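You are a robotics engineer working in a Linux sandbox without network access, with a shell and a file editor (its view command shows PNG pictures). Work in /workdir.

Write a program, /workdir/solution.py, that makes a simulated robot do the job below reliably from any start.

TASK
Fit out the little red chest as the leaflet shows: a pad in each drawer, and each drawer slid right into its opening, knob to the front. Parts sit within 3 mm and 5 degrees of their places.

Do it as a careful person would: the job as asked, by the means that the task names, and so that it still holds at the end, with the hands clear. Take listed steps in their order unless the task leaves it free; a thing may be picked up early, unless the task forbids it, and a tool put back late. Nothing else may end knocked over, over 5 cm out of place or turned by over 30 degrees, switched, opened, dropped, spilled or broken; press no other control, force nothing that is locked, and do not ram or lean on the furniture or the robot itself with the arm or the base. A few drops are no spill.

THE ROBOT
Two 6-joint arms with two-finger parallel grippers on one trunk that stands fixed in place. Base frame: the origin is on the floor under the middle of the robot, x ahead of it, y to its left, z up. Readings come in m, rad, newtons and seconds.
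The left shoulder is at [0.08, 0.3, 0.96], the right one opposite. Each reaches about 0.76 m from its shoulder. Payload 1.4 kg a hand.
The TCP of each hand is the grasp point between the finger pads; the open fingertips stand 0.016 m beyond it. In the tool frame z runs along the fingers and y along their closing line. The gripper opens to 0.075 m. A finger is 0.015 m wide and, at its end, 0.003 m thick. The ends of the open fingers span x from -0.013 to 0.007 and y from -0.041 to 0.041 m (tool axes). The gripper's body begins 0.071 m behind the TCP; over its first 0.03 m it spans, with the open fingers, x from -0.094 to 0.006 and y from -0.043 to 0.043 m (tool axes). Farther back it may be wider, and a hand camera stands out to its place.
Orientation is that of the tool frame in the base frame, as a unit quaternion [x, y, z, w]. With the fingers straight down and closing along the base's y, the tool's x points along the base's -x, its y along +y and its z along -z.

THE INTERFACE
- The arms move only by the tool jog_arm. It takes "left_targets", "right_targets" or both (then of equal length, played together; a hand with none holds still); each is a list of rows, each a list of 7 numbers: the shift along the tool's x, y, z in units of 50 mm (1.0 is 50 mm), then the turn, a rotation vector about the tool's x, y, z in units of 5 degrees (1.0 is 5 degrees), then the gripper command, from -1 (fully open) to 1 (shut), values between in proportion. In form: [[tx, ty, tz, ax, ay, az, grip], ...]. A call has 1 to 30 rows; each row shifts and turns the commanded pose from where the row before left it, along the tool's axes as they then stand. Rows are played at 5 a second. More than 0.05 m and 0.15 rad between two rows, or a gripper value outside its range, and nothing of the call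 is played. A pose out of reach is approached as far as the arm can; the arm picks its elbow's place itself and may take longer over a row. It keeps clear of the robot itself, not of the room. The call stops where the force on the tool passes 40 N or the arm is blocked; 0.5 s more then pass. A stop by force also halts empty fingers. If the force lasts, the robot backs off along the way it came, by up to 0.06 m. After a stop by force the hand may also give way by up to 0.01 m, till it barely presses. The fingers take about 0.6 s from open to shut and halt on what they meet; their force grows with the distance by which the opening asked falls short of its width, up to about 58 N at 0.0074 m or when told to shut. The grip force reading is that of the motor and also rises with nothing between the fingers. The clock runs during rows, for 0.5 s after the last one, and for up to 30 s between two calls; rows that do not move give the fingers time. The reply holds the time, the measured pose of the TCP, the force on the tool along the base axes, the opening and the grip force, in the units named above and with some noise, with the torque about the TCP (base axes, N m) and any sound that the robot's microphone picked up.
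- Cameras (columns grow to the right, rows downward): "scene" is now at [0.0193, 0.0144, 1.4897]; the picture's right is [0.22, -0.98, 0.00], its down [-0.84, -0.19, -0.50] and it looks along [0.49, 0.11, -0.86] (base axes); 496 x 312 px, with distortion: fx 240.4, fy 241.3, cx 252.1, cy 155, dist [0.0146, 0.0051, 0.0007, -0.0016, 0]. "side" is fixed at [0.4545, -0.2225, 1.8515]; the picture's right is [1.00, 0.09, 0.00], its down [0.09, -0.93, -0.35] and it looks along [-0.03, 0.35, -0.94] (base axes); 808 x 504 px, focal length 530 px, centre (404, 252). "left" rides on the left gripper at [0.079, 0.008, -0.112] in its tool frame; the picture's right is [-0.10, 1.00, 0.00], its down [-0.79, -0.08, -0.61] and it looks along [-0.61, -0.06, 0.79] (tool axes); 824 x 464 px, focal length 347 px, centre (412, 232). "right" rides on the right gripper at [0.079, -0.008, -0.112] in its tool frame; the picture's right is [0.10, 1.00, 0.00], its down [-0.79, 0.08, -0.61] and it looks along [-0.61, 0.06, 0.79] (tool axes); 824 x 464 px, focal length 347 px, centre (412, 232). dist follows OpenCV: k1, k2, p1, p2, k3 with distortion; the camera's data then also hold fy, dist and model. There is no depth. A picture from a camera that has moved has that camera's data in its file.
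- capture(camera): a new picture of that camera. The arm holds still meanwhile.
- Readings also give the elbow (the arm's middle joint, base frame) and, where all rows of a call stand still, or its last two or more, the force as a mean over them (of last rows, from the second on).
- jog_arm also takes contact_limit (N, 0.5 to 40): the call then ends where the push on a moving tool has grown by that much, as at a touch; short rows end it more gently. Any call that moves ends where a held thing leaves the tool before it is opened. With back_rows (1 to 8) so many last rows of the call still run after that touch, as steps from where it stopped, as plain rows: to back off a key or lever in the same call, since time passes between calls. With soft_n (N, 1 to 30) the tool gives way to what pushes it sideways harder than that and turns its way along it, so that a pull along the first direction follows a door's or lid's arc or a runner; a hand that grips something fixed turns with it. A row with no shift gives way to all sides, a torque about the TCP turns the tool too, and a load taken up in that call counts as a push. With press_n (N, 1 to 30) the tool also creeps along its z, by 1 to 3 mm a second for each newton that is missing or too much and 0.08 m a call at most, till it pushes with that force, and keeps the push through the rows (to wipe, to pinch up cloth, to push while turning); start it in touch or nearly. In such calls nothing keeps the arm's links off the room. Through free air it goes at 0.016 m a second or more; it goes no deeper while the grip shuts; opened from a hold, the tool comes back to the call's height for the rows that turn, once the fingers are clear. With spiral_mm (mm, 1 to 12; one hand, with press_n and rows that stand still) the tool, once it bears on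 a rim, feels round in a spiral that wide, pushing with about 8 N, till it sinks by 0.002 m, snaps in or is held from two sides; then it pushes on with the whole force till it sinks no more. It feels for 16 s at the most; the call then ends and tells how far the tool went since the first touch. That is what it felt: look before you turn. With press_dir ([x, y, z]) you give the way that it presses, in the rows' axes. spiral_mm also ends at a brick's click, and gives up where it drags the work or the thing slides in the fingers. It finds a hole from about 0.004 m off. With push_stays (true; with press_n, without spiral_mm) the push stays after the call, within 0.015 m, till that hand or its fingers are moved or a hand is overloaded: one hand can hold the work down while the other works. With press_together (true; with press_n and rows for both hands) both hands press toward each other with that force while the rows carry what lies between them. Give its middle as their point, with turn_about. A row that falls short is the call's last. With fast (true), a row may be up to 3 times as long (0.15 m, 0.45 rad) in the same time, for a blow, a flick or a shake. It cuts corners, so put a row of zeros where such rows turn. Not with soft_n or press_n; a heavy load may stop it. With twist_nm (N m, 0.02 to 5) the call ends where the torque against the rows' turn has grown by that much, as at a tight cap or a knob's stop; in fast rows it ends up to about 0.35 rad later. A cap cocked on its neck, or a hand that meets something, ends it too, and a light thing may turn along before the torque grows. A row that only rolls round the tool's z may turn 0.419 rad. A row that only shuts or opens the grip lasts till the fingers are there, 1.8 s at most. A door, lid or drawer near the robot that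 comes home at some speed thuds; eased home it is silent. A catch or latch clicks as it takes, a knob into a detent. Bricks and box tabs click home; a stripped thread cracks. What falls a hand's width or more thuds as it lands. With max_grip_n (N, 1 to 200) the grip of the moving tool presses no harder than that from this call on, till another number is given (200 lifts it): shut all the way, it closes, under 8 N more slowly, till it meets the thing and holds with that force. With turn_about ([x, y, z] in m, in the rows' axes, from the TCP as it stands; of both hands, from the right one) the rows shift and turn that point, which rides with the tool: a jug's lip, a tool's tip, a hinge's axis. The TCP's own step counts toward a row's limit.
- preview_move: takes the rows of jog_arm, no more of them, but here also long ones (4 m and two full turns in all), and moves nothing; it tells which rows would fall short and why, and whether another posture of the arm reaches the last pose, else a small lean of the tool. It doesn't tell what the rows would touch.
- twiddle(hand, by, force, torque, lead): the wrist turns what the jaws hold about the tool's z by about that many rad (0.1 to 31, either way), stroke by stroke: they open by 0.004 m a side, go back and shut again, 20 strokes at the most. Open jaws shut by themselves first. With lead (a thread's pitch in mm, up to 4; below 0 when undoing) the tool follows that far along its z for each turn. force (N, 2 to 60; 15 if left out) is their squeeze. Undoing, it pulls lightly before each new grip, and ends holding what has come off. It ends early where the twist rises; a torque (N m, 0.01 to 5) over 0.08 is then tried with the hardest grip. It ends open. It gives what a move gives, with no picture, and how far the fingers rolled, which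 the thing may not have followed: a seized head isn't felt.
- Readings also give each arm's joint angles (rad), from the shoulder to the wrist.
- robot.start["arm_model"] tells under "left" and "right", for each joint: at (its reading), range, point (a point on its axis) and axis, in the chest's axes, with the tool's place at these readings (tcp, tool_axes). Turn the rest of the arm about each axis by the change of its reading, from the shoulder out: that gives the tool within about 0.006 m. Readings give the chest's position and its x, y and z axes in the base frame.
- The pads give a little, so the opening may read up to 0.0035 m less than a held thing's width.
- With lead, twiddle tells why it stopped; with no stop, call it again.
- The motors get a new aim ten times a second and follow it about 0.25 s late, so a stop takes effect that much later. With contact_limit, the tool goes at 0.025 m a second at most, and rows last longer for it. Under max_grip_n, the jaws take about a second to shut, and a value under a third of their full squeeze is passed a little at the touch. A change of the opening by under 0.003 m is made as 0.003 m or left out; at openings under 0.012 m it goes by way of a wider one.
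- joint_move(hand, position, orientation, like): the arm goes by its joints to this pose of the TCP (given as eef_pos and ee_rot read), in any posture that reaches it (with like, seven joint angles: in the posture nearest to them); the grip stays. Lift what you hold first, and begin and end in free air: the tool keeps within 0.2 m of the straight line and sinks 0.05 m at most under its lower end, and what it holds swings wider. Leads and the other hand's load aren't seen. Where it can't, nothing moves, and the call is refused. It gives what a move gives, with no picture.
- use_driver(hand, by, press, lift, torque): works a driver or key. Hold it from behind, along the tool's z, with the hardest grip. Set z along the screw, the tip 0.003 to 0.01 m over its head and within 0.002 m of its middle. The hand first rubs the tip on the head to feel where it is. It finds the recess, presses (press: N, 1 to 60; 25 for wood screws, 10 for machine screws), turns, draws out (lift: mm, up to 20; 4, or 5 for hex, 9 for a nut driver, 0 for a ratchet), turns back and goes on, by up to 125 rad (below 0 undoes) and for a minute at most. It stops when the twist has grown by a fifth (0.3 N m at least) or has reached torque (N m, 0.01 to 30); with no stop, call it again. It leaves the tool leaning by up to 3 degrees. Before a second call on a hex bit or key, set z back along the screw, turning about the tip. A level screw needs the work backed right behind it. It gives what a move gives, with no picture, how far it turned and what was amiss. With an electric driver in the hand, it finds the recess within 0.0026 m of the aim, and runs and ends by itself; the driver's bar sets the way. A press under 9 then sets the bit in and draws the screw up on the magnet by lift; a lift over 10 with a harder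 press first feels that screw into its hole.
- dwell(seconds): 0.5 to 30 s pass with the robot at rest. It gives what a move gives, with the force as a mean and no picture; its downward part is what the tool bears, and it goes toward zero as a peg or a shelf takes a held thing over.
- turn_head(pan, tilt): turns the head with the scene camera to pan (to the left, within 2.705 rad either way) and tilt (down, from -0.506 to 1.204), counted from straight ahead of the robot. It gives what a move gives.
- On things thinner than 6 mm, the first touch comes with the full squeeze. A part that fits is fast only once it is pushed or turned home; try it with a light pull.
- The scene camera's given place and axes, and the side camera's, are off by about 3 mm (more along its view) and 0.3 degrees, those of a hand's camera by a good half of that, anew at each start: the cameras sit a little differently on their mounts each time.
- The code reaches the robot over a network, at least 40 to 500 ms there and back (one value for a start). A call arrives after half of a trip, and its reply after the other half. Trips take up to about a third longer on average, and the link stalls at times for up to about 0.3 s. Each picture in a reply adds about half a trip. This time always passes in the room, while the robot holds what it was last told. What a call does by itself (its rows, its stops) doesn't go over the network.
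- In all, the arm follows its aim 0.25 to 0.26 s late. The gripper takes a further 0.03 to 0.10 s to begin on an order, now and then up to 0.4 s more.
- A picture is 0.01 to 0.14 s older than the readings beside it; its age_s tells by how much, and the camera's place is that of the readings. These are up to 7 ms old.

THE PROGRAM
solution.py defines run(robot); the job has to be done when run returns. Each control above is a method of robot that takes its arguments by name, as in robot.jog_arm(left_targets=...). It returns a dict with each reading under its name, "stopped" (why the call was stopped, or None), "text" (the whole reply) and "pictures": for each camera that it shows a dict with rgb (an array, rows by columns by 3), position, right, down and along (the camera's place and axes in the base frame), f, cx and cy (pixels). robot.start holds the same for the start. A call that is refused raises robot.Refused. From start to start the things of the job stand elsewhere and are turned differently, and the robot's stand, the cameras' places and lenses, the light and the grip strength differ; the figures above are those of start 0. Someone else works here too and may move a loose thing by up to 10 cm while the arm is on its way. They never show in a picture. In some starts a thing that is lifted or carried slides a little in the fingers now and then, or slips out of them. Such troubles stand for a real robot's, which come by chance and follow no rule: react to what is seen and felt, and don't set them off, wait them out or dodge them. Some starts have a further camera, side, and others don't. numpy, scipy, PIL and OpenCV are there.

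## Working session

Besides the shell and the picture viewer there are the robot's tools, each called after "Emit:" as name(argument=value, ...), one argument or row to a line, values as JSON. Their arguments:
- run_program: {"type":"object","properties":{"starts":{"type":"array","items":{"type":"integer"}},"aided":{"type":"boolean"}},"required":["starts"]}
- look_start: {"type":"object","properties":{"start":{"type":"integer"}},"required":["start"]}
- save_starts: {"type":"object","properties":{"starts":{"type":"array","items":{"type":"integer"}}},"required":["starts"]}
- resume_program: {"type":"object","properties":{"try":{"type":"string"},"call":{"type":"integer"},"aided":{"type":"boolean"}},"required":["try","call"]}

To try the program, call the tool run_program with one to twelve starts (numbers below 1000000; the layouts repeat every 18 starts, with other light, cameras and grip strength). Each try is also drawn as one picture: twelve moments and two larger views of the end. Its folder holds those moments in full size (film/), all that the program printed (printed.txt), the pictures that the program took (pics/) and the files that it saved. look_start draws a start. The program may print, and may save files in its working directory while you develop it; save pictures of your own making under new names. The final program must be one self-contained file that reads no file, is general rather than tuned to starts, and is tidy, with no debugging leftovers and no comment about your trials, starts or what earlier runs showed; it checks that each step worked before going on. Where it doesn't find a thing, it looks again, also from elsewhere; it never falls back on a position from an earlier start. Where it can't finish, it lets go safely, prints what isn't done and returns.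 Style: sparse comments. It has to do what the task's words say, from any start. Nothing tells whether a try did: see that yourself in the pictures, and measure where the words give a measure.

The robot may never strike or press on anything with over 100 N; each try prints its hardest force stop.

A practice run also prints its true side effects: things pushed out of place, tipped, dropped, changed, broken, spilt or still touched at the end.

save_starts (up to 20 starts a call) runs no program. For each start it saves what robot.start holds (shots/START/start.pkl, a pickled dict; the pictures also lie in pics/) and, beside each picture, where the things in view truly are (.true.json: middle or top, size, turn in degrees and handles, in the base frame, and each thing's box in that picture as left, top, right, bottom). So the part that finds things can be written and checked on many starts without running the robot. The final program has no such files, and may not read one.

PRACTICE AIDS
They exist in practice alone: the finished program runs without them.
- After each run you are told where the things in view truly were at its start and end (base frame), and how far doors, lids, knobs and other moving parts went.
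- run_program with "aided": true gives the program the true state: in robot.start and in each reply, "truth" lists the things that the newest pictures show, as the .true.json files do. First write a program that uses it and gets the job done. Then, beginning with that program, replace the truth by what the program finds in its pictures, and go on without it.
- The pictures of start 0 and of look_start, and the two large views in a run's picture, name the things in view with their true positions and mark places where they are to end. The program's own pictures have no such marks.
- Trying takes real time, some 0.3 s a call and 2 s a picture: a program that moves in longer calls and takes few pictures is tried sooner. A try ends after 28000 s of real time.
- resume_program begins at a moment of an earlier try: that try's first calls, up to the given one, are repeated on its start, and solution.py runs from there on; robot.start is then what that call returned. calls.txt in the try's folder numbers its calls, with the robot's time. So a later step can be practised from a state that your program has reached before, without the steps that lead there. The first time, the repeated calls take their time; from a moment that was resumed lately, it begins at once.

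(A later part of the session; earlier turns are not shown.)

```bash
cd /workdir; cat src/a_geometry.py src/b_shapes.py src/c_view.py
```

```text
"""Fits out the drawer chest: a pad into each drawer, each drawer into its opening.

The head camera maps the table. A hand camera measures each part against its known shape just
before it is handled, so that the arm's own errors drop out. The chest is pushed round if its
front can't be reached. Frames of things: origin under the middle, y from front to back, z up.
"""
import contextlib
import functools
import itertools

import cv2
import numpy as np
from scipy.spatial import cKDTree
from scipy.spatial.transform import Rotation

TABLE = 0.74
SIDE = {"left": 1.0, "right": -1.0}
UP = np.array([0.0, 0.0, 1.0])


# ---------------------------------------------------------------- poses

def pose(R=np.eye(3), p=(0.0, 0.0, 0.0)):
    T = np.zeros(np.broadcast_shapes(np.shape(R)[:-2], np.shape(p)[:-1]) + (4, 4))
    T[..., :3, :3], T[..., :3, 3], T[..., 3, 3] = R, p, 1
    return T


def shift(x=0.0, y=0.0, z=0.0):
    return pose(p=np.stack(np.broadcast_arrays(x, y, z), -1))


def about(axis, angle):
    T = pose(p=np.zeros(np.shape(angle) + (3,)))
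    i, j = (axis + 1) % 3, (axis + 2) % 3
    T[..., i, i] = T[..., j, j] = np.cos(angle)
    T[..., j, i], T[..., i, j] = np.sin(angle), -np.sin(angle)
    return T


rx, ry, rz = (functools.partial(about, axis) for axis in range(3))


def inv(T):
    R = np.swapaxes(T[..., :3, :3], -1, -2)
    return pose(R, -(R @ T[..., :3, 3:])[..., 0])


def apply(T, points):
    return np.asarray(points) @ np.swapaxes(T[..., :3, :3], -1, -2) + T[..., None, :3, 3]


def rotvec(T):
    return Rotation.from_matrix(T[..., :3, :3]).as_rotvec()


def from_vector(v):
    return pose(Rotation.from_rotvec(v[3:]).as_matrix(), v[:3])


def to_vector(T):
    return np.concatenate([T[..., :3, 3], rotvec(T)], -1)


def on_table(x, y, yaw):
    return shift(x, y, TABLE) @ rz(yaw)


def yaw_of(T):
    return np.arctan2(T[..., 1, 0] - T[..., 0, 1], T[..., 0, 0] + T[..., 1, 1])


def flat(T):
    return on_table(T[0, 3], T[1, 3], yaw_of(T))


def askew(T):
    """Whether a thing at T lies on something else than the table."""
    return bool(T[2, 2] < np.cos(0.13) or T[2, 3] > TABLE + 0.013)


def turned(T):
    return T @ rz(np.pi)


def raised(T, height):
    return shift(z=height) @ T


def facing(T, like):
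    return turned(T) if T[:3, 1] @ like[:3, 1] < 0 else T


def wrap(a):
    return (a + np.pi) % (2 * np.pi) - np.pi


def gap(A, B):
    """Distance and angle between two poses."""
    cos = ((A[..., :3, :3] * B[..., :3, :3]).sum((-1, -2)) - 1) / 2
    return np.linalg.norm(A[..., :3, 3] - B[..., :3, 3], axis=-1), np.arccos(np.clip(cos, -1, 1))


def apart(A, B, distance, angle):
    return bool(np.any(np.array(gap(A, B)) > (distance, angle)))


def grid(*axes):
    return np.stack(np.meshgrid(*axes, indexing="ij"), -1).reshape(-1, len(axes))

# ---------------------------------------------------------------- shapes

# Colours of top and side faces, relative to the grey of the table top.
COLOURS = {
    "red": ((0.94, 0.56, 0.59), (0.36, 0.03, 0.06)), "gold": ((1.5, 1.2, 0.55), (0.62, 0.47, 0.06)),
    "teal": ((0.9, 1.43, 1.33), (0.28, 0.68, 0.58)), "yellow": ((1.6, 1.52, 1.04), (0.79, 0.7, 0.26)),
    "pink": ((1.72, 1.31, 1.46), (0.84, 0.5, 0.58)), "purple": ((1.4, 1.27, 1.58), (0.63, 0.5, 0.68)),
    "cream": ((1.52, 1.45, 1.3), (0.84, 0.77, 0.66)), "black": ((0.28, 0.26, 0.26), (0.14, 0.12, 0.11)),
    "lining": ((1.35, 1.33, 1.33), (1.16, 1.13, 1.1)), "bevel": ((0.28, 0.26, 0.26),) * 2,
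}
# The leaflet's order: lower left, lower right, upper left, upper right.
DRAWERS = ("teal", "yellow", "pink", "purple")
PADS = ("black", "black", "cream", "cream")
CELL_X, CELL_Z, CELL_HALF, CELL_HEIGHT = 0.03075, (0.020, 0.0555), 0.02875, 0.0315
FRONT = -0.047


class Shape:
    """A thing made of coloured boxes (colour, x0, x1, y0, y1, z0, z1 in mm)."""

    def __init__(self, half, height, boxes):
        self.half, self.height, self.boxes = np.array(half), height, boxes
        self.colour = np.array([COLOURS[b[0]] for b in boxes])
        limits = np.array([b[1:] for b in boxes]).reshape(-1, 3, 2) / 1000
        self.lo, self.hi = limits.min(2), limits.max(2)
        points, along = [], []
        for box, lo, hi in zip(boxes, self.lo, self.hi):
            for axis in np.flatnonzero(hi - lo > 0.0135):
                spans = list(zip(lo, hi))
                spans[axis] = np.linspace(lo[axis] + 0.003, hi[axis] - 0.003,
                                          int((hi - lo)[axis] / 0.004))
                points.append(grid(*spans))
                along.append(np.tile(np.eye(3)[axis], (len(points[-1]), 1)))
        edges = np.hstack([np.vstack(points), np.vstack(along)])
        edges = edges[np.unique(np.round(edges / 0.001), axis=0, return_index=True)[1]]
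        self.edge, self.edge_along = edges[:, :3], edges[:, 3:]


def chest_shape():
    boxes = [("gold", -60.5, 60.5, -44, 44, 0, 16), ("red", -63.5, 63.5, 43, 47, 16, 91)]
    boxes += [("red", x - 2, x + 2, -47, 47, 16, 91) for x in (-61.5, 0, 61.5)]
    boxes += [("red", -63.5, 63.5, -47, 47, z, z + 4) for z in (16, 51.5, 87)]
    for s in (-1, 1):
        boxes += [("gold", s * 53.8, s * 55.2, -39.2, 39.2, 90, 91.1),
                  ("gold", -55.2, 55.2, s * 37.8, s * 39.2, 90, 91.1)]
    return Shape((0.0635, 0.047), 0.091, boxes)


def drawer_shape(colour):
    boxes = [("lining", -25, 25, -42, 42, 1, 3), (colour, -28, 28, -45, 45, 0, 1),
             ("gold", -5.5, 5.5, -60, -54, 9.5, 20.5), ("gold", -3, 3, -54, -45, 12, 18)]
    for s in (-1, 1):
        boxes += [(colour, s * 25.1, s * 28, -45, 45, 0, 30),
                  (colour, -28, 28, s * 42.1, s * 45, 0, 30),
                  ("lining", s * 25, s * 25.1, -42, 42, 3, 29.9),
                  ("lining", -25, 25, s * 42, s * 42.1, 3, 29.9)]
    return Shape((0.028, 0.045), 0.030, boxes)


def pad_shape(colour, width=None):
    if colour == "black":
        boxes = [("black", 24.2, -39.4, 39.4, 1.6, 20.2), ("black", 22.6, -41, 41, 1.6, 20.2),
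                 ("bevel", 22.6, -39.4, 39.4, 1.6, 21.8)]
    else:
        boxes = [("cream", 24.5, -40.5, 40.5, 0, 13), ("cream", 23.5, -41.5, 41.5, 0, 13)]
        boxes += [("cream", 23, y - 8.9, y + 8.9, 13, 20.5) for y in (-31.1, -10.4, 10.4, 31.1)]
    squeeze = 500 * width / boxes[0][1] if width else 1.0
    return Shape((0.0245, 0.0415), 0.022, [(name, -x * squeeze, x * squeeze, *rest) for name, x, *rest in boxes])


class Shapes(dict):
    """Shapes by kind. The pads are foam: (colour, width) is one that is squeezed to that width."""

    def __missing__(self, kind):
        return self.setdefault(kind, pad_shape(*kind))


SHAPES = Shapes(chest=chest_shape(), **{c: drawer_shape(c) for c in DRAWERS}, **{c: pad_shape(c) for c in PADS})


def cast(origin, rays, items):
    """Distance and expected colour along rays, for items given as (kind, pose)."""
    depth = np.full(len(rays), np.inf)
    colour = np.ones((len(rays), 3))
    for kind, T in items:
        shape = SHAPES[kind]
        o = apply(inv(T), origin)[0]
        d = rays @ T[:3, :3] + 1e-12
        a, b = (shape.lo.min(0) - o) / d, (shape.hi.max(0) - o) / d
        near = np.flatnonzero(np.minimum(a, b).max(1) < np.maximum(a, b).min(1))
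        d = d[near]
        a, b = (shape.lo - o) / d[:, None], (shape.hi - o) / d[:, None]
        enter = np.minimum(a, b)
        t = enter.max(2)
        t[(t > np.maximum(a, b).min(2)) | (t < 0)] = np.inf
        box = t.argmin(1)
        t = t.min(1)
        hit = np.flatnonzero(t < depth[near])
        axis = enter[hit, box[hit]].argmax(1)
        lit = np.clip(-np.sign(d[hit, axis]) * T[2, axis], 0, 1)[:, None] ** 2
        shade = np.ones(len(hit))
        if kind == "chest":
            p = o + t[hit, None] * d[hit]
            inside = (abs(p[:, 0]) < 0.06) & (abs(p[:, 1]) < 0.0469) & (abs(p[:, 2] - 0.0535) < 0.034)
            shade[inside] = (0.6 + 0.2 * lit[inside, 0]) * np.exp((FRONT - p[inside, 1]) / 0.04)
            lit[inside] = 0
        top, side = shape.colour[box[hit]].transpose(1, 0, 2)
        depth[near[hit]] = t[hit]
        colour[near[hit]] = (lit * top + (1 - lit) * side) * shade[:, None]
    return depth, colour

# ---------------------------------------------------------------- pictures

# One finger, with y counted outward from its inner face, and the gripper's body (tool frame).
FINGER = np.array([[3, 0, 16], [-9, 0, 16], [3, 2, 16], [-9, 2, 16], [-23, 0, 1], [-54, 0, -43],
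                   [-60, 0, -67], [3, 25, -50], [3, 26, -67], [4, 0, -67], [-50, 25, -60]]) / 1000
BODY = grid((-0.094, 0.004), (-0.045, 0.045), (-0.0605, -0.1))
BEAM = grid((-0.05, 0.157), (-0.412, 0.412), (0.8, 0.89))


class View:
    """A picture with its colours taken relative to the table's grey."""

    def __init__(self, picture, camera, solids, spot, grey=np.full(3, 140.0)):
        self.move(camera)
        self.f = np.array([picture["f"], picture.get("fy", picture["f"])])
        self.centre = np.array([picture["cx"], picture["cy"]]) - 0.5
        rgb = np.asarray(picture["rgb"])[..., :3].astype(np.float32)
        if picture.get("dist") is not None:
            K = np.array([[self.f[0], 0, self.centre[0]], [0, self.f[1], self.centre[1]], [0, 0, 1]])
            rgb = cv2.undistort(rgb, K, np.asarray(picture["dist"], float))
        self.size = rgb.shape[:2]
        self.open = self.beside(solids, 2)
        self.grey = self.table_grey(rgb, spot, np.log(grey * np.sqrt(140 / grey.mean())))
        self.rgb = rgb / self.grey
        # Overexposure clips red first, which would turn cream greenish.
        red, green, blue = np.moveaxis(self.rgb, 2, 0)
        red += ramp(rgb[..., 0], 246, 252) * np.maximum(green + 0.4 * (green - blue) - red, 0)
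        self.dazzled, self.maps = ramp(rgb.max(2), 246, 253), {}

    def move(self, camera):
        self.T, self.origin = camera, camera[:3, 3]

    def beside(self, solids, margin=0):
        """Mask of the pixels that none of these convex solids covers."""
        hidden = np.zeros(self.size, np.uint8)
        for points in solids:
            outline = np.round(np.clip(self.project(points), -9999, 9999)).astype(np.int32)
            cv2.fillConvexPoly(hidden, cv2.convexHull(outline), 1)
        return 1 - cv2.dilate(hidden, np.ones((2 * margin + 1,) * 2, np.uint8)).astype(np.float32)

    def project(self, points):
        local = (points - self.origin) @ self.T[:3, :3]
        return local[..., :2] / np.maximum(local[..., 2:], 0.005) * self.f + self.centre

    def rays(self, pixels):
        xy = (pixels - self.centre) / self.f
        return np.concatenate([xy, np.ones_like(xy[..., :1])], -1) @ self.T[:3, :3].T

    @staticmethod
    def sample(image, pixels):
        count = pixels.size // 2
        rows = np.zeros((count // 1000 + 1, 1000, 2), np.float32)
        rows.reshape(-1, 2)[:count] = np.clip(pixels.reshape(-1, 2), -9, 9999)
        values = cv2.remap(image, rows, None, cv2.INTER_LINEAR)
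        return values.reshape((-1,) + image.shape[2:])[:count].reshape(pixels.shape[:-1] + image.shape[2:])

    def table_grey(self, rgb, spot, usual):
        steps = np.linspace(-0.16, 0.16, 40)
        pixels = self.project(grid(steps + spot[0], steps + spot[1], [TABLE]))
        logs = np.log(self.sample(rgb, pixels)[self.sample(self.open, pixels) > 0.99] + 1)
        middle = usual
        for width in (0.13, 0.1, 0.08, 0.08):
            off = logs - middle
            light = off.sum(1) / 3
            weight = np.exp(-(light / 0.35) ** 2 - ((off - light[:, None]) ** 2).sum(1) / width ** 2)
            middle = (weight @ logs + 15 * usual) / (weight.sum() + 15)
        return np.exp(middle).astype(np.float32)

    def likeness(self, colour):
        if colour not in self.maps:
            self.maps[colour] = likeness(cv2.GaussianBlur(self.rgb, (0, 0), 0.6), colour)
        return self.maps[colour]

    def telling(self, colour):
        """The pixels' weights as evidence: overexposed ones don't speak against a light colour."""
        return self.open * (1 - (colour != "black") * self.dazzled * (1 - self.likeness(colour)))


def ramp(value, zero, one):
    return np.clip((value - zero) / (one - zero), 0, 1)


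def likeness(rgb, colour):
    """How much each pixel looks like that colour, from 0 to 1."""
    light = rgb.mean(-1)
    tint = (rgb - light[..., None]) / (light[..., None] + 0.15)
    strength = np.linalg.norm(tint, axis=-1)
    if colour == "table":
        return ramp(light, 0.35, 0.55) * ramp(light, 1.45, 1.2) * ramp(strength, 0.075, 0.04)
    if colour == "black":
        return ramp(light, 0.62, 0.42) * ramp(strength, 0.25, 0.12)
    if colour == "lining":
        return ramp(light, 1.0, 1.3) * ramp(strength, 0.16, 0.07)
    hue = np.mean(COLOURS[colour], 0).astype(np.float32)
    hue -= hue.mean()
    along = tint @ (hue / np.linalg.norm(hue))
    pure = along - 1.3 * np.sqrt(np.maximum(strength ** 2 - along ** 2, 0))
    if colour == "cream":
        return ramp(pure, 0.02, 0.07) * ramp(along, 0.36, 0.26) * ramp(light, 0.5, 1.0)
    full = {"red": 0.3, "gold": 0.4, "yellow": 0.19, "purple": 0.08}.get(colour, 0.14)
    return ramp(pure, 0.15 * full, full)


def tones(rgb):
    light = rgb.mean(-1, keepdims=True) + 0.15
    return np.log(light[..., 0]), (rgb + 0.15 - light) / light


def edge_matches(view, items, reach):
    """Samples of the first item's edges, with the shifts (px) at which the picture shows such an edge."""
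    shape, T = SHAPES[items[0][0]], items[0][1]
    points = apply(T, shape.edge)
    pixels = view.project(points)
    along = view.project(points + 0.001 * shape.edge_along @ T[:3, :3].T) - pixels
    along /= np.linalg.norm(along, axis=1, keepdims=True) + 1e-9
    normal = along[:, ::-1] * (1, -1)
    beside = pixels[:, None] + np.array([[-1.5], [-0.3], [0.3], [1.5]]) * normal[:, None]
    drawn = cast(view.origin, view.rays(beside).reshape(-1, 3), items)[1].reshape(-1, 4, 3)
    keep = (view.sample(view.open, beside).min(1) > 0.99) & (abs(drawn[:, 1] - drawn[:, 2]).max(1) > 0.06)
    keep &= (abs(drawn[:, 0] - drawn[:, 3]).max(1) > 0.06)
    keep &= cast(view.origin, points - view.origin, items)[0] > 0.998
    points, pixels, normal, along, drawn = (a[keep] for a in (points, pixels, normal, along, drawn))

    steps = np.arange(-reach - 2.25, reach + 2.5, 0.5)
    line = pixels[:, None] + steps[:, None] * normal[:, None]
    shown = sum(view.sample(view.rgb, line + t * along[:, None]) for t in (-2, -1, 0, 1, 2)) / 5
    slope = np.linalg.norm(shown[:, 3:] + shown[:, 2:-1] - shown[:, 1:-2] - shown[:, :-3], axis=2)
    before, peak, after = slope[:, 1:-3], slope[:, 2:-2], slope[:, 3:-1]
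    light, tint = tones(shown)
    wanted_light, wanted_tint = tones(drawn[:, [0, 3]])
    slack = 0.025 + 0.38 * np.linalg.norm(wanted_tint, axis=2).max(1, keepdims=True) + 0.06 * np.exp(-light)
    misfit = 0.0
    for i, part in enumerate((slice(0, -7), slice(7, None))):
        misfit += ((tint[:, part] - wanted_tint[:, i, None]) ** 2).sum(2) / slack[:, part] ** 2
        misfit += (light[:, part] - wanted_light[:, i, None]) ** 2 / 1.45 ** 2
    tone, wanted = (np.dstack([a, 10 * b]) for a, b in ((light, tint), (wanted_light, wanted_tint)))
    wanted = np.diff(wanted, axis=1)
    size = np.linalg.norm(wanted, axis=2) + 1e-9
    step = np.maximum(((tone[:, 7:] - tone[:, :-7]) * wanted).sum(2) / size, 1e-9)
    sharpness = peak / np.exp(light[:, 3:-4]) + 1e-9
    strength = 1 / (1 + misfit ** 2) / (1 + ((0.18 + 0.12 * size) / step) ** 2) / (1 + (0.135 / sharpness) ** 2)
    strength *= (peak > before) & (peak >= after) & (view.sample(view.open, line)[:, 3:-4] > 0.99)
    shifts = steps[3:-4] + 0.25 + 0.25 * (after - before) / np.maximum(2 * peak - before - after, 1e-9)
    best = np.argsort(-strength, axis=1)[:, :2 + reach // 5]
    return points, normal, np.take_along_axis(shifts, best, 1), np.take_along_axis(strength, best, 1)


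ROUGH = (0.008, 0.008, 0.006, 0.04, 0.04, 0.08)
NEAR = (0.003, 0.003, 0.003, 0.025, 0.025, 0.03)
LEVEL = (0.006, 0.006, 0.001, 0.005, 0.005, 0.08)
TILTED = (0.008, 0.008, 0.008, 0.15, 0.15, 0.1)
GRIPPED = (0.0008, 0.001, 0.001, 0.02, 0.008, 0.008)
SLIPPED = (0.0015, 0.006, 0.006, 0.12, 0.015, 0.015)
DRAWN = (0.0008, 0.008, 0.0008, 0.008, 0.003, 0.008)
GUESSES = np.random.default_rng(0).normal(size=(2500, 6)) * np.linspace(0, 1.2, 2500)[:, None]
SCANS = np.vstack([np.kron(np.linspace(-2.7, 2.7, 37)[:, None], np.eye(6)), 0.4 * GUESSES[::5]])


def fit(view, thing, start, others, spread):
    """Pose at which the thing's edges lie on the picture's, the share of them that do, and its scatter.

    spread tells how far off the start may be, along and about the thing's own axes.
    """
    T, middle = start, shift(z=SHAPES[thing.kind].height / 2)
    stiffness = np.diag(1 / np.square(spread))
    scale = view.f[0] / np.linalg.norm(start[:3, 3] - view.origin)
    wide = int(np.clip(2.5 * scale * max(spread[:3]), 6, 45))
    for reach, guesses, widths in ((wide, GUESSES, (3, 2.2, 1.6, 1.2)), (wide, SCANS, (2.5, 1.8, 1.2)),
                                   (8, 0.3 * GUESSES[::5], (2, 1.4, 1.0)), (3, GUESSES[:1], (1.0, 0.7, 0.6))):
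        points, normal, shifts, strength = edge_matches(view, thing.items(T) + others, reach)
        if len(points) < 15:
            return T, 0.0, np.array(spread)
        frame = T @ middle
        axes, pixels = frame[:3, :3].T, view.project(points)
        moves = list(axes) + [np.cross(a, points - frame[:3, 3]) for a in axes]
        J = np.stack([((view.project(points + 1e-4 * m) - pixels) * normal).sum(1) for m in moves], 1) / 1e-4
        drift = to_vector(inv(start @ middle) @ frame)

        def votes(changes, width, part=slice(None)):
            misses = (shifts[part] - (changes @ J[part].T)[..., None]).astype(np.float32) / width
            return strength[part] * np.exp(-0.5 * np.minimum(misses ** 2, 50))

        changes = guesses * spread
        changes = changes[np.argsort(-votes(changes, 3.5, slice(0, None, 3)).max(2).sum(1))[:16]]
        for width in np.repeat(widths, 2):
            vote = votes(changes, width)
            total = vote.sum(2)
            target = (vote * shifts).sum(2) / (total + 1e-9)
            weight = total / (total + 0.3) / (0.8 + width) ** 2
            certainty = (J.T * weight[:, None]) @ J + stiffness
            changes = np.linalg.solve(certainty, ((weight * target) @ J - stiffness @ drift)[..., None])[..., 0]
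        best = np.argmax(vote.max(2).sum(1) - 0.5 * (((changes + drift) / spread) ** 2).sum(1))
        T = frame @ from_vector(changes[best]) @ inv(middle)
    support = np.mean(total[best] / (total[best] + 0.1))
    return T, support, np.sqrt(np.diag(np.linalg.inv(certainty[best])))


def refit(view, thing, start, others, narrow, wide):
    """A fit close to the start, unless one farther off is clearly better."""
    close = fit(view, thing, start, others, narrow)
    far = fit(view, thing, close[0], others, wide)
    return far if far[1] > max(close[1] + 0.07, 0.4) else close


# ---------------------------------------------------------------- searching a picture

LEAFLET_LEAN = 0.44
LEAFLET_SIZE = (0.42, 0.293)


def box_probes(half, low, high):
    """Points on a box's sides, and just outside its outline, each with the way it must face."""
    sides, outside = [], []
    for axis, s in itertools.product((0, 1), (-1, 1)):
        normal = s * np.eye(3)[axis]
        for t in np.linspace(-0.8, 0.8, 5):
            foot = normal * half[axis] + t * half[1 - axis] * np.eye(3)[1 - axis]
            sides += [np.r_[foot + UP * (low + (high - low) * h), normal] for h in (0.25, 0.75)]
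            outside += [np.r_[foot + 0.006 * normal, normal],
                        np.r_[foot + 0.006 * normal + UP * high, -normal]]
    return np.array(sides), np.array(outside)


def upward(points):
    return np.hstack([points, np.tile(UP, (len(points), 1))])


def probes(kind):
    """Groups of (colour, weight, points) that tell whether a thing stands at a place."""
    if kind == "leaflet":
        def board(u, v):
            return upward(apply(rx(np.pi / 2 - LEAFLET_LEAN), grid(u, v, [0.0])))
        red = np.vstack([board(np.linspace(0.09, 0.17, 4), np.linspace(0.04, 0.085, 3)),
                         board(np.linspace(-0.185, -0.135, 3), np.linspace(0.155, 0.195, 3))])
        white = np.vstack([board(np.linspace(-0.2, 0.2, 12), [0.008]), board([-0.11, 0.06, 0.2], [0.04, 0.08]),
                           board(np.linspace(0.08, 0.2, 4), [0.27])])
        return [("red", 0.5, red), ("red", -0.5, white), ("lining", 0.5, white),
                ("lining", -0.5, upward(grid(np.linspace(-0.2, 0.2, 12), [-0.012], [0.0])))]
    shape = SHAPES[kind]
    (w, d), h = shape.half, shape.height
    sides, outside = box_probes(shape.half, 0.016 * (kind == "chest"), h)
    top = upward(grid(np.linspace(-w, w, 4) * 0.8, np.linspace(-d, d, 6) * 0.85, [h]))
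    sides = np.vstack([sides, top * (1, 1, 0, 1, 1, -1)])
    if kind in DRAWERS:
        rim = upward(np.vstack([grid((0.0015 - w, w - 0.0015), np.linspace(-d, d, 8) * 0.9, [h]),
                                grid(np.linspace(-w, w, 5) * 0.9, (0.0015 - d, d - 0.0015), [h])]))
        inner = top * (0.7, 0.8, 1, 1, 1, 1)
        return [(kind, 1.0, np.vstack([rim, sides])), (kind, -0.6, inner), (kind, -0.5, outside),
                ("table", 0.15, outside), ("lining", 0.2, inner)]
    colour = "red" if kind == "chest" else kind
    return [(colour, 0.75, np.vstack([top, sides])), (colour, -0.6, outside), ("table", 0.35, outside)]


PROBES = {kind: probes(kind) for kind in ("chest", "leaflet", *DRAWERS, *PADS)}


def rate(view, kind, places, visible, perch=pose()):
    """How well the picture shows the thing at each place (x, y, yaw), lifted and tilted by perch."""
    c, s = np.cos(places[:, 2:]), np.sin(places[:, 2:])
    total = np.zeros(len(places))
    for colour, weight, probe in PROBES[kind]:
        (x, y, z), (nx, ny, nz) = apply(perch, probe[:, :3]).T, perch[:3, :3] @ probe[:, 3:].T
        points = np.stack([c * x - s * y + places[:, :1], s * x + c * y + places[:, 1:2], z + TABLE + 0 * c], -1)
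        sight = view.origin - points
        facing = (c * nx - s * ny) * sight[..., 0] + (s * nx + c * ny) * sight[..., 1] + nz * sight[..., 2]
        facing = np.clip(3 * facing / np.linalg.norm(sight, axis=-1), 0, 1)
        pixels = view.project(points)
        seen = facing * view.sample(visible, pixels)
        count = np.maximum(seen.sum(1), (0.55 if weight > 0 else 0.2) * facing.sum(1) + 1e-6)
        total += weight * (seen * view.sample(view.likeness(colour), pixels)).sum(1) / count
    return total


def search(view, kind, spots, visible, count, perch=pose()):
    """The best places for the thing among the spots (x, y), as (score, pose), best first."""
    shown = view.likeness(PROBES[kind][0][0]) * visible
    if kind == "leaflet":
        yaws = np.arange(0, 2 * np.pi, 0.15)
    else:
        top = grid(*[np.linspace(-0.6, 0.6, 7) * SHAPES[kind].half.max()] * 2, [SHAPES[kind].height + perch[2, 3]])
        around = np.c_[spots, np.full(len(spots), TABLE)][:, None] + top
        spots = spots[view.sample(shown, view.project(around)).mean(1) > (0.04 if kind in DRAWERS else 0.2)]
        yaws = np.arange(0, np.pi, np.pi / 10)
    if not len(spots):
        return []
    places = np.array([(x, y, yaw) for x, y in spots for yaw in yaws])
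    scores = np.concatenate([rate(view, kind, part, visible, perch)
                             for part in np.array_split(places, len(places) // 2000 + 1)])
    found = []
    steps = grid(*[(-1, 0, 1)] * 3) * (1, 1, 4 if kind == "leaflet" else 20)
    while len(found) < count and scores.max() > 0.25:
        best = places[scores.argmax()]
        scores[(np.linalg.norm(places[:, :2] - best[:2], axis=1) < 0.03)
               & (abs(np.sin(places[:, 2] - best[2])) < 0.7)] = 0
        for size in (0.005, 0.005, 0.003, 0.002, 0.001):
            rated = rate(view, kind, best + size * steps, visible, perch)
            best = best + size * steps[rated.argmax()]
        found.append((rated.max(), on_table(*best) @ perch))
    return sorted(found, key=lambda f: -f[0])


def knob_lead(view, drawer, others):
    """How much more the picture speaks for the knob at the drawer's front than at its back."""
    def evidence(T):
        points = apply(T, grid((-0.003, 0, 0.003), (-0.0585, -0.0555), (0.0195,)))
        pixels = view.project(points)
        seen = cast(view.origin, points - view.origin, drawer.items(T) + others)[0] > 0.97
        return np.mean(seen * view.sample(view.open, pixels) * (view.sample(view.likeness("gold"), pixels) - 0.2))

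    return evidence(drawer.T) - evidence(turned(drawer.T))


def lodgings():
    """Poses of a pad in a drawer's frame: seated, then caught on the rim at an end or a side."""
    found = [shift(z=0.003)]
    for quarter in range(4):
        wall, half = ((0.042, 0.0415), (0.025, 0.0245))[quarter % 2]
        tilt, over = grid(np.linspace(0, 0.8, 9), np.linspace(0.002, half, 6)).T
        over, tilt = (a[(2 * half - over) * np.sin(tilt) < 0.03] for a in (over, tilt))
        turn = rz(quarter * np.pi / 2)
        found += list(turn @ shift(0, wall, 0.03) @ rx(tilt) @ shift(y=over - half) @ inv(turn))
    return np.array(found)


LODGINGS = lodgings()
SEATED = LODGINGS[0]


def lodging(view, drawer, kind, others):
    """How a pad of that kind lies in the drawer, by its outline in the picture; None if there is none."""
    spots = grid(np.arange(-0.06, 0.06, 0.002), np.arange(-0.09, 0.09, 0.002), [0.03])
    rays = apply(drawer.T, spots) - view.origin
    pixels = view.project(rays + view.origin)
    walls = cast(view.origin, rays, [(drawer.kind, drawer.T)])[0]
    images = view.likeness(kind), view.likeness(drawer.kind), view.telling(kind), view.open
    pad, rim, telling, seen = (view.sample(image, pixels) for image in images)
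    alone = view.sample(view.beside([corners(*item, 0.006) for item in others]), pixels)
    covered = [(abs(spots[:, :2]) < (0.0245, 0.0415)).all(1)]
    covered += [cast(view.origin, rays, [(kind, T)])[0] < walls for T in drawer.T @ LODGINGS[1:]]
    evidence = telling * (pad - 0.45) * np.where(walls < np.inf, 1, alone)
    evidence -= 3 * seen * rim * (walls < np.inf) * ~covered[0]
    scores = np.array(covered) @ evidence / (covered[0] @ seen + 1)
    note('    lodging %.2f' % scores[0], scores[1:].argmax() + 1, '%.2f' % scores[1:].max(), 'seen %.2f' % (covered[0] @ seen / covered[0].sum()))
    scores[0] += 0.04
    return LODGINGS[scores.argmax()] if scores.max() > -0.07 else None


def overlap(view, items):
    """How well the first item's colour fills its outline in the picture, and keeps within it."""
    kind, T = items[0]
    pixels = view.project(corners(kind, T, 0.006)).clip(0, view.size[::-1])
    pixels = grid(*np.linspace(pixels.min(0), pixels.max(0), 36).T)
    colour = PROBES[kind][0][0]
    drawn = likeness(cast(view.origin, view.rays(pixels), items)[1], colour) > 0.5
    shown, seen = (view.sample(image, pixels) for image in (view.likeness(colour), view.telling(colour)))
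    return np.minimum(drawn, shown) @ seen / (np.maximum(drawn, shown) @ seen + 20)


def undisturbed(view, earlier, thing):
    """Whether the thing was sighted at its place, and that place looks as it did in the earlier picture."""
    if earlier is None or thing.sighted is None or apart(thing.sighted, thing.T, 0.015, 0.15):
        return False
    points = apply(thing.T, SHAPES[thing.kind].edge)
    now, before = (picture.sample(picture.rgb, picture.project(points)) for picture in (view, earlier))
    return np.std(now - before) < 0.06


def locate_fallen(view, thing, visible, others):
    """The pose of a part round its last place, where it may lie on its side, on another thing or against it."""
    (w, d), spots = SHAPES[thing.kind].half, thing.last[:2, 3] + grid(*[np.linspace(-0.096, 0.096, 17)] * 2)
    perches = [shift(z=height) for height in (0, 0.027, 0.091)]
    perches += [shift(z=d * np.sin(abs(tilt))) @ rx(tilt) for tilt in (-0.75, -0.5, -0.25, 0.25, 0.5, 0.75)]
    perches += [shift(z=w * np.sin(abs(tilt))) @ ry(tilt) for tilt in (-1.57, -1.1, -0.7, 0.7, 1.1, 1.57)]
    starts = [T for perch in perches for _, T in search(view, thing.kind, spots, visible, 2, perch)]
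    best, found = 0.95, None
    for start in starts + [thing.last] * askew(thing.last):
        T, support, _ = fit(view, thing, facing(start, thing.last), others, TILTED if askew(start) else ROUGH)
        if support > 0.4 and (score := support + overlap(view, thing.items(T) + others) - 0.08 * askew(T)) > best:
            best, found = score, T
    return found
```

```bash
cd /workdir; cat src/e_world.py src/f_motions.py
```

```text
# ---------------------------------------------------------------- the table and what is on it

STEP = 0.01
GROUND = grid(np.arange(80) * STEP + 0.1, np.arange(160) * STEP - 0.8)
WITHIN_REACH = np.hypot(GROUND[:, 0] - 0.06, abs(GROUND[:, 1]) - 0.3) < 0.85


def home(cell):
    return shift(CELL_X * (-1, 1)[cell % 2], FRONT + 0.045, CELL_Z[cell // 2])


def corners(kind, T, margin=0.0):
    if kind == "leaflet":
        w, h = LEAFLET_SIZE
        board = apply(rx(np.pi / 2 - LEAFLET_LEAN), grid((-w / 2, w / 2), (0, h), [0.0]))
        return apply(T, np.vstack([board, grid((-w / 2, w / 2), [0.193], [0.0])]))
    return apply(T, grid(*zip(SHAPES[kind].lo.min(0) - margin, SHAPES[kind].hi.max(0) + margin)))


@functools.lru_cache(maxsize=None)
def outline(kind):
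    """Small balls round a thing's sides."""
    (w, d), h = SHAPES[kind].half - 0.003, SHAPES[kind].height - 0.003
    heights = np.linspace(0.003, h, 4 if kind == "chest" else 2)
    balls = [grid((-w, w), np.linspace(-d, d, 7), heights, [0.003]),
             grid(np.linspace(-w, w, int(w / 0.007))[1:-1], (-d, d), heights, [0.003])]
    return np.vstack(balls + [[(0, -0.054, 0.015, 0.007)]] * (kind in DRAWERS))


def box_distance(balls, T, half):
    """Least distance of each row of balls from a box."""
    top = T[2, 3] + abs(T[2, :3]) @ half
    low = (balls[..., 2] - balls[..., 3]).reshape(-1, balls.shape[-2]).min(0) < top + 0.04
    balls = balls[..., low, :]
    out = abs((balls[..., :3] - T[:3, 3].astype(np.float32)) @ T[:3, :3].astype(np.float32)) - np.float32(half)
    x, y, z = np.moveaxis(np.maximum(out, 0), -1, 0)
    return (np.sqrt(x * x + y * y + z * z) - balls[..., 3]).min(-1, initial=0.04)


class Thing:
    """A thing of the job, with what is inside it; T is None while it is held or its place is unknown."""

    def __init__(self, kind, last=None):
        self.kind, self.inside, self.T, self.last = kind, [], None, last
        self.sighted, self.tamped = None, 0

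    def seated(self):
        return bool(self.inside) and np.allclose(self.inside[0][1], SEATED)

    def lose(self):
        self.last, self.T = self.T, None

    def squeezed(self, width):
        return Thing((self.kind, round(width, 4))) if self.kind in PADS else self

    def items(self, T=None):
        T = self.T if T is None else T
        return [(self.kind, T)] + [(kind, T @ place) for kind, place in self.inside]

    def distance(self, balls):
        found = []
        for kind, T in self.items():
            shape = SHAPES[kind]
            if kind == self.kind or kind in DRAWERS:
                found.append(box_distance(balls, T @ shift(z=shape.height / 2), np.r_[shape.half, shape.height / 2]))
            if kind in DRAWERS:
                found.append(box_distance(balls, T @ shift(0, -0.0525, 0.015), np.array([0.006, 0.0075, 0.006])))
        return np.min(found, 0)


class World:
    """Where the leaflet, the chest and the loose parts are, and where the table top is bare."""

    def __init__(self):
        self.leaflet = self.ground = self.bare = None
        self.chest, self.drawers = Thing("chest"), [Thing(kind) for kind in DRAWERS]
        self.parts = self.drawers + [Thing(kind) for kind in PADS]
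        self.out = []

    def set_in(self, cell, out):
        """Note that this cell's drawer is in the chest and stands out by so much."""
        self.out[cell:cell + 1] = [out]
        self.parts = [part for part in self.parts if part is not self.drawers[cell]]
        self.chest.inside = [item for i, out in enumerate(self.out)
                             for item in self.drawers[i].items(home(i) @ shift(y=-out))]

    def take_out(self, T):
        """Note that the drawer set in last stands on the table after all."""
        drawer = self.drawers[len(self.out) - 1]
        drawer.T, self.out, self.parts = T, self.out[:-1], self.parts + [drawer]
        self.chest.inside = self.chest.inside[:2 * len(self.out)]

    def things(self, *but):
        return [thing for thing in [self.chest] + self.parts if thing.T is not None and thing not in but]

    def items(self, *but):
        return [item for thing in self.things(*but) for item in thing.items()]

    def spots(self, thing):
        """Where to look for a thing."""
        keep = WITHIN_REACH.copy()
        if self.leaflet is not None:
            local = apply(inv(self.leaflet), np.c_[GROUND, np.zeros(len(GROUND))])
            keep &= (local[:, 1] < -0.015) | (abs(local[:, 0]) > 0.225)
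        if self.ground is not None:
            near = thing.last is not None and np.linalg.norm(GROUND - thing.last[:2, 3], axis=1) < 0.11
            keep &= (self.bare.ravel() > 0) | near
        return GROUND[keep]

    def map_ground(self, view):
        """Find how far each spot lies inside the bare table top; the job's things count as bare."""
        light, tint = tones(cv2.GaussianBlur(view.rgb, (0, 0), 0.7))
        bare = (np.linalg.norm(tint, axis=2) < 0.035) & (light > -0.55) & (light < 0.4)
        bare = np.maximum(bare * view.open, 1 - view.beside([corners(*item, 0.008) for item in self.items()], 2))
        bare = view.sample(bare, view.project(np.c_[GROUND, np.full(len(GROUND), TABLE)])) > 0.7
        bare = bare.reshape(80, 160).astype(np.uint8)
        cells = np.round((np.vstack([corners(*item) for item in self.items()])[:, :2] - GROUND[0]) / STEP)
        known = cv2.fillConvexPoly(np.zeros_like(bare), cv2.convexHull(cells[:, ::-1].astype(np.int32)), 1)
        bare = cv2.morphologyEx(bare | known, cv2.MORPH_OPEN, np.ones((5, 5), np.uint8)) | known
        labels = cv2.connectedComponents(bare, connectivity=4)[1]
        bare = (labels == labels[known > 0][0]) & (cv2.distanceTransform(1 - known, cv2.DIST_L2, 5) * STEP < 0.14)
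        self.ground = np.maximum(cv2.distanceTransform(bare.astype(np.uint8), cv2.DIST_L2, 5) * STEP, 0.03 * known)
        self.ground = self.ground.astype(np.float32)
        self.bare = cv2.dilate(np.float32(self.ground > 0), np.ones((7, 7), np.uint8))

    def claim(self, thing):
        """Leave the hand room to work round a thing that stands at the edge of the bare table top."""
        self.bare[(np.linalg.norm(GROUND - thing.T[:2, 3], axis=1) < 0.09).reshape(self.bare.shape)] = 1

    def footing(self, kind, places):
        """How far inside the bare table top a thing would stand at these places."""
        cells = (corners(kind, places)[..., :2] - GROUND[0]) / STEP
        return View.sample(self.ground, cells[..., ::-1]).min(-1)

    def room(self, balls):
        """Distance of each row of balls from the robot's beam and shoulders, and from the leaflet."""
        x, y, z, r = np.moveaxis(balls, -1, 0)
        shoulder = np.sqrt((x - 0.06) ** 2 + (abs(y) - 0.3) ** 2 + (z - z.clip(0.88, 1.0)) ** 2) - r - 0.063
        found = np.minimum(box_distance(balls, shift(0.05, 0, 0.85), np.array([0.127, 0.43, 0.058])), shoulder.min(-1))
        if self.leaflet is not None:
            board = self.leaflet @ rx(np.pi / 2 - LEAFLET_LEAN) @ shift(0, LEAFLET_SIZE[1] / 2, -0.04)
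            found = np.minimum(found, box_distance(balls, board, np.r_[np.divide(LEAFLET_SIZE, 2), 0.04] + 0.008))
        return found

    def headroom(self, balls):
        """Height of each row of balls over the table, or over what may lie beyond its bare part."""
        height = balls[..., 2] - balls[..., 3] - TABLE
        if self.ground is not None:
            cells = (balls[..., :2] - GROUND[0]) / STEP
            height = height - 0.05 * (1 - View.sample(self.bare, cells[..., ::-1]))
        return height.min(-1)

    def overhang(self, kind, places):
        """Whether a part carried at these places is over another thing (1), close to that or not (0)."""
        w, d = SHAPES[kind].half
        balls = placed(places, grid((-w, w), (-d, 0, d), [0.0], [0.0]))
        balls[..., 2] = TABLE + 0.01
        return np.clip(1 - np.min([thing.distance(balls) for thing in self.things()], 0, initial=1) / 0.02, 0, 1)

    def clearance(self, balls, *but):
        return np.min([self.room(balls)] + [thing.distance(balls) for thing in self.things(*but)], 0)


# ---------------------------------------------------------------- the hand's paths round the things

SHUT = 0.002
PUSH_STEP = 0.04, 0.6
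TIP = shift(0.003, 0, -0.016)


def grasp_pose(tips, end, lean, back):
    """The tool in a part's frame: fingers on its long sides, the camera facing that end of it."""
    sin, cos = np.sin(lean), np.cos(lean)
    at = shift(0, -end * (back + 0.010 * sin + 0.003 * cos), tips + 0.016 * cos + 0.003 * sin)
    return at @ tool(end * np.pi / 2, lean)


def grasp_poses(tips, *styles):
    return np.array([grasp_pose(tips, end, *style) for end in (1, -1) for style in styles + ((-0.3, -0.02),)])


GRASPS = {**dict.fromkeys(DRAWERS, grasp_poses(0.007, (0.55, 0.03), (0.75, 0.03), (0.3, 0.03),
                                               (0.3, 0), (0.55, 0), (0, 0))),
          **dict.fromkeys(PADS, grasp_poses(0.0125, (0.3, 0), (0.55, 0), (0, 0),
                                            (0.72, 0), (0.3, 0.015), (0.55, 0.015)))}
GRASP_COSTS = np.tile(np.r_[0.03 * np.arange(6), 0.4], 2)
OPENING = {**dict.fromkeys(DRAWERS, 0.072), **dict.fromkeys(PADS, 0.066)}
SLIDING_GRASPS = 2


def descent(T):
    return np.stack([raised(T, 0.035), T], -3)


def filling(end):
    """A pad's poses in its drawer's frame: one end dips in and finds its wall, then the other follows."""
    inside, depth, pitch = np.array([(0.01, -0.018, 0.2), (0.01, 0.008, 0.2), (-0.005, 0.008, 0.2),
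                                     (-0.007, 0.006, 0)]).T
    return shift(0, end * (0.042 - inside), 0.030 - depth) @ rx(-end * pitch) @ shift(y=-end * 0.0415)


FILLINGS = np.array([filling(end) @ rz(yaw) for end in (1, -1) for yaw in (0, np.pi)])


def tamping(place):
    """The fingertips' way in a drawer's frame, from the raised part of a pad that lies there to its seat."""
    rise = place[2, :2] + place[:2, 3]
    spot = np.r_[rise / abs(rise).max() * (0.012, 0.026), 0.022]
    start, seat = apply(place, spot)[0], apply(SEATED, spot)[0]
    beyond = seat - np.r_[0.007 * rise / np.linalg.norm(rise), 0]
    return pose(p=np.array([start + 0.025 * UP, start - 0.003 * UP, np.r_[beyond[:2], start[2] - 0.008],
                            beyond - 0.006 * UP]))


def sliding(cell, side):
    """A drawer's poses in the chest's frame: a lower corner enters first and settles into the cell's."""
    wall, depth, floor, yaw, pitch = np.array([
        (0.005, -0.022, 0.006, 0.13, 0.12), (0.005, -0.008, 0.005, 0.13, 0.12), (0.005, 0.005, 0.005, 0.13, 0.12),
        (0.001, 0.005, -0.001, 0.13, 0.12), (-0.0015, 0.009, -0.001, 0.13, 0.1), (-0.001, 0.015, -0.001, 0.04, 0.05),
        (0.0007, 0.053, 0.0003, 0, 0)]).T
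    corner = home(cell) @ shift(side * (CELL_HALF - wall), depth - 0.045, floor)
    return corner @ rz(side * yaw) @ rx(pitch) @ shift(-side * 0.028, -0.045)


SLIDINGS = np.array([[sliding(cell, side) for side in (1, -1)] for cell in range(4)])


def poking(cell, out):
    """The tool's poses in the chest's frame as the edge of the shut fingers pushes a knob home."""
    fingers = tool(np.pi / 2, np.array([[0.6], [0.78]])) @ shift(0.016, 0, -0.0085)
    return home(cell) @ shift(0, np.array([-out - 0.014, 0.006]) - 0.060, 0.015) @ fingers


def pointing(yaw, lean, roll):
    """The tool with the tip of its shut fingers at the origin."""
    return tool(yaw, lean) @ rz(roll) @ TIP


def drawer_hands(floor):
    """Tool poses in a drawer's frame with the fingertips on its floor and the rest clear of its walls."""
    styles = grid(np.arange(12) * np.pi / 6, (0.15, 0.35, 0.5, 0.62, 0.9), np.arange(8) * np.pi / 4)
    hands = raised(pointing(*styles.T), floor + 0.003)
    balls = placed(hands, hand_balls(SHUT))
    height = balls[..., 2] - balls[..., 3]
    within = np.where(height[..., None] < 0.033, balls[..., :2], 0)
    low, high = within.min(1), within.max(1)
    play = ((0.042, 0.07) - (high - low)) / 2
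    good = (play > 0).all(1) & (height.min(1) > floor)
    return np.concatenate([(shift(*(play * (0, end) - (low + high) / 2).T) @ hands)[good] for end in (0, 1, -1)])


def pinch_hands():
    """Tool poses in a pad's frame that take it by one end, straight or a little askance."""
    hands = []
    for end, lean, yaw, tilt in grid((1, -1), (0.9, 0.7, 0.4, 0, -0.5), (0, 0.25, -0.25), (0, 0.2, -0.2)):
        tips = shift(0, -end * (0.031 - 0.02 * abs(yaw)), 0.009 + 0.03 * abs(tilt))
        hands.append(tips @ rz(end * np.pi / 2 + yaw) @ tool(0, lean) @ rx(tilt) @ shift(-0.003, 0, -0.016))
    return np.array(hands)


def push_hands(height, top):
    """Tool poses that touch the plane x = 0, up to the height top, with the fingertips alone."""
    styles = grid((0, 0.6, -0.6, 1.15, -1.15), (0.3, 0.55, 0.85) + (1.15,) * (top < 0.03), np.arange(8) * np.pi / 4)
    hands = raised(pointing(*styles.T), height)
    x, _, z, r = np.moveaxis(placed(hands, hand_balls(SHUT)), -1, 0)
    low, high = (np.where(part, x + r, -1).max(1)
                 for part in (z < height + 0.014, (z > height + 0.034) & (z - r < top + 0.012)))
    return (shift(-low) @ hands)[(high < low - 0.005) & ((z - r).min(1) > 0.6 * height)]


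def hook_hands():
    """Tool poses that reach over the chest and touch the top edge of the plane x = 0 from beyond it."""
    turns = pointing(*grid(np.pi + np.array((0, 0.4, -0.4, 0.8, -0.8)), (0.55, 0.68), [0]).T)
    return shift(-0.021 * turns[:, 0, 2] / turns[:, 2, 2] - 0.005 * abs(turns[:, 0, 1]), 0, 0.07) @ turns


def strokes(kind):
    """Spots to push at, in the middle and at both ends of each face, and how the thing then moves (vx, vy, turn)."""
    half, frames, twists = SHAPES[kind].half, [], []
    for face, end in itertools.product(range(4), (0, 1, -1)):
        yaw, (depth, width) = face * np.pi / 2, np.roll(half, face)
        aside = end * (width - 0.011)
        turn = -aside / np.sum((0.75 * half + 0.006) ** 2)
        frames.append(rz(yaw) @ shift(-depth, aside))
        twists.append(np.r_[rz(yaw)[:2, 0], turn] / np.hypot(1 / PUSH_STEP[0], turn / PUSH_STEP[1]))
    return np.array(frames), np.array(twists)


def pushed(twist, share):
    vx, vy, turn = np.moveaxis(twist * np.asarray(share)[..., None], -1, 0)
    return rz(turn / 2) @ shift(vx * np.sinc(turn / 2 / np.pi), vy * np.sinc(turn / 2 / np.pi)) @ rz(turn / 2)


def chest_pushes():
    """Tool poses and costs by stroke and style. The open front is pushed at its plinth; hooks take a face's middle."""
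    hands = np.concatenate([push_hands(0.026, 0.091), hook_hands()])
    hooked, (face, end) = hands[:, 2, 3] > 0.06, grid(range(4), range(3)).T[..., None]
    plinth = (face == 1) & ~hooked
    return raised(hands, -0.014 * plinth), hooked, np.where(hooked, np.where(end, np.inf, 0.2), 0.5 * plinth)


PUSH_HANDS, HOOKED, PUSH_COSTS = chest_pushes()
PUSH_FRAMES, PUSH_TWISTS = strokes("chest")
TOPPLE_HANDS = push_hands(0.04, 0.056)


def toppling(kind, T):
    """For a part on its side: the fingertips' way against its upper edge, and where it then comes to lie."""
    shape = SHAPES[kind]
    frame = on_table(*apply(T, (0, 0, shape.height))[0, :2], np.arctan2(-T[1, 2], -T[0, 2]))
    way = frame @ shift(np.array([-0.014, -0.014, 0.035]), 0, np.array([0.035, 0, 0]))
    return way, facing(frame @ shift(shape.height + shape.half[0]), T)


@functools.lru_cache(maxsize=None)
def gestures(kind, filled):
    """Ways to move a part over the table, in its frame: tool poses, opening, the hand's shifts, the part's moves.

    A drawer is drawn by its floor, and not sideways, which would tip it; a pad is pinched at one end, or nudged.
    """
    angle, length = grid(np.arange(16) * np.pi / 8, (0.03, 0.05, 0.075, 0.1, 0.13, 0.16, 0.2)).T
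    angle, length = (a[(abs(np.cos(angle)) < 0.75) | (kind in PADS)] for a in (angle, length))
    ways = np.c_[np.cos(angle), np.sin(angle), 0 * angle]
    slack = 1 / (abs(ways[:, :2]) / (0.008, 0.014)).max(1) if kind in DRAWERS and not filled else 0.0
    draws = np.linspace(0, ways.T * (length + slack + 0.006), 3).transpose(2, 0, 1), pose(p=ways * length[:, None])
    if kind in DRAWERS:
        return [(drawer_hands(0.025 if filled else 0.005), SHUT, *draws)]
    found = [(pinch_hands(), WIDEST, *draws)]
    for frame, twist in zip(*strokes(kind)):
        moves = pushed(twist, np.outer((0.7, 1.4), (0, 0.5, 1)))
        shifts = (moves @ frame @ shift(np.array((-0.012, 0.004, 0.004))) - frame)[..., :3, 3]
        found.append((frame @ push_hands(0.009, 0.022), SHUT, shifts, moves[:, -1]))
    return found
```

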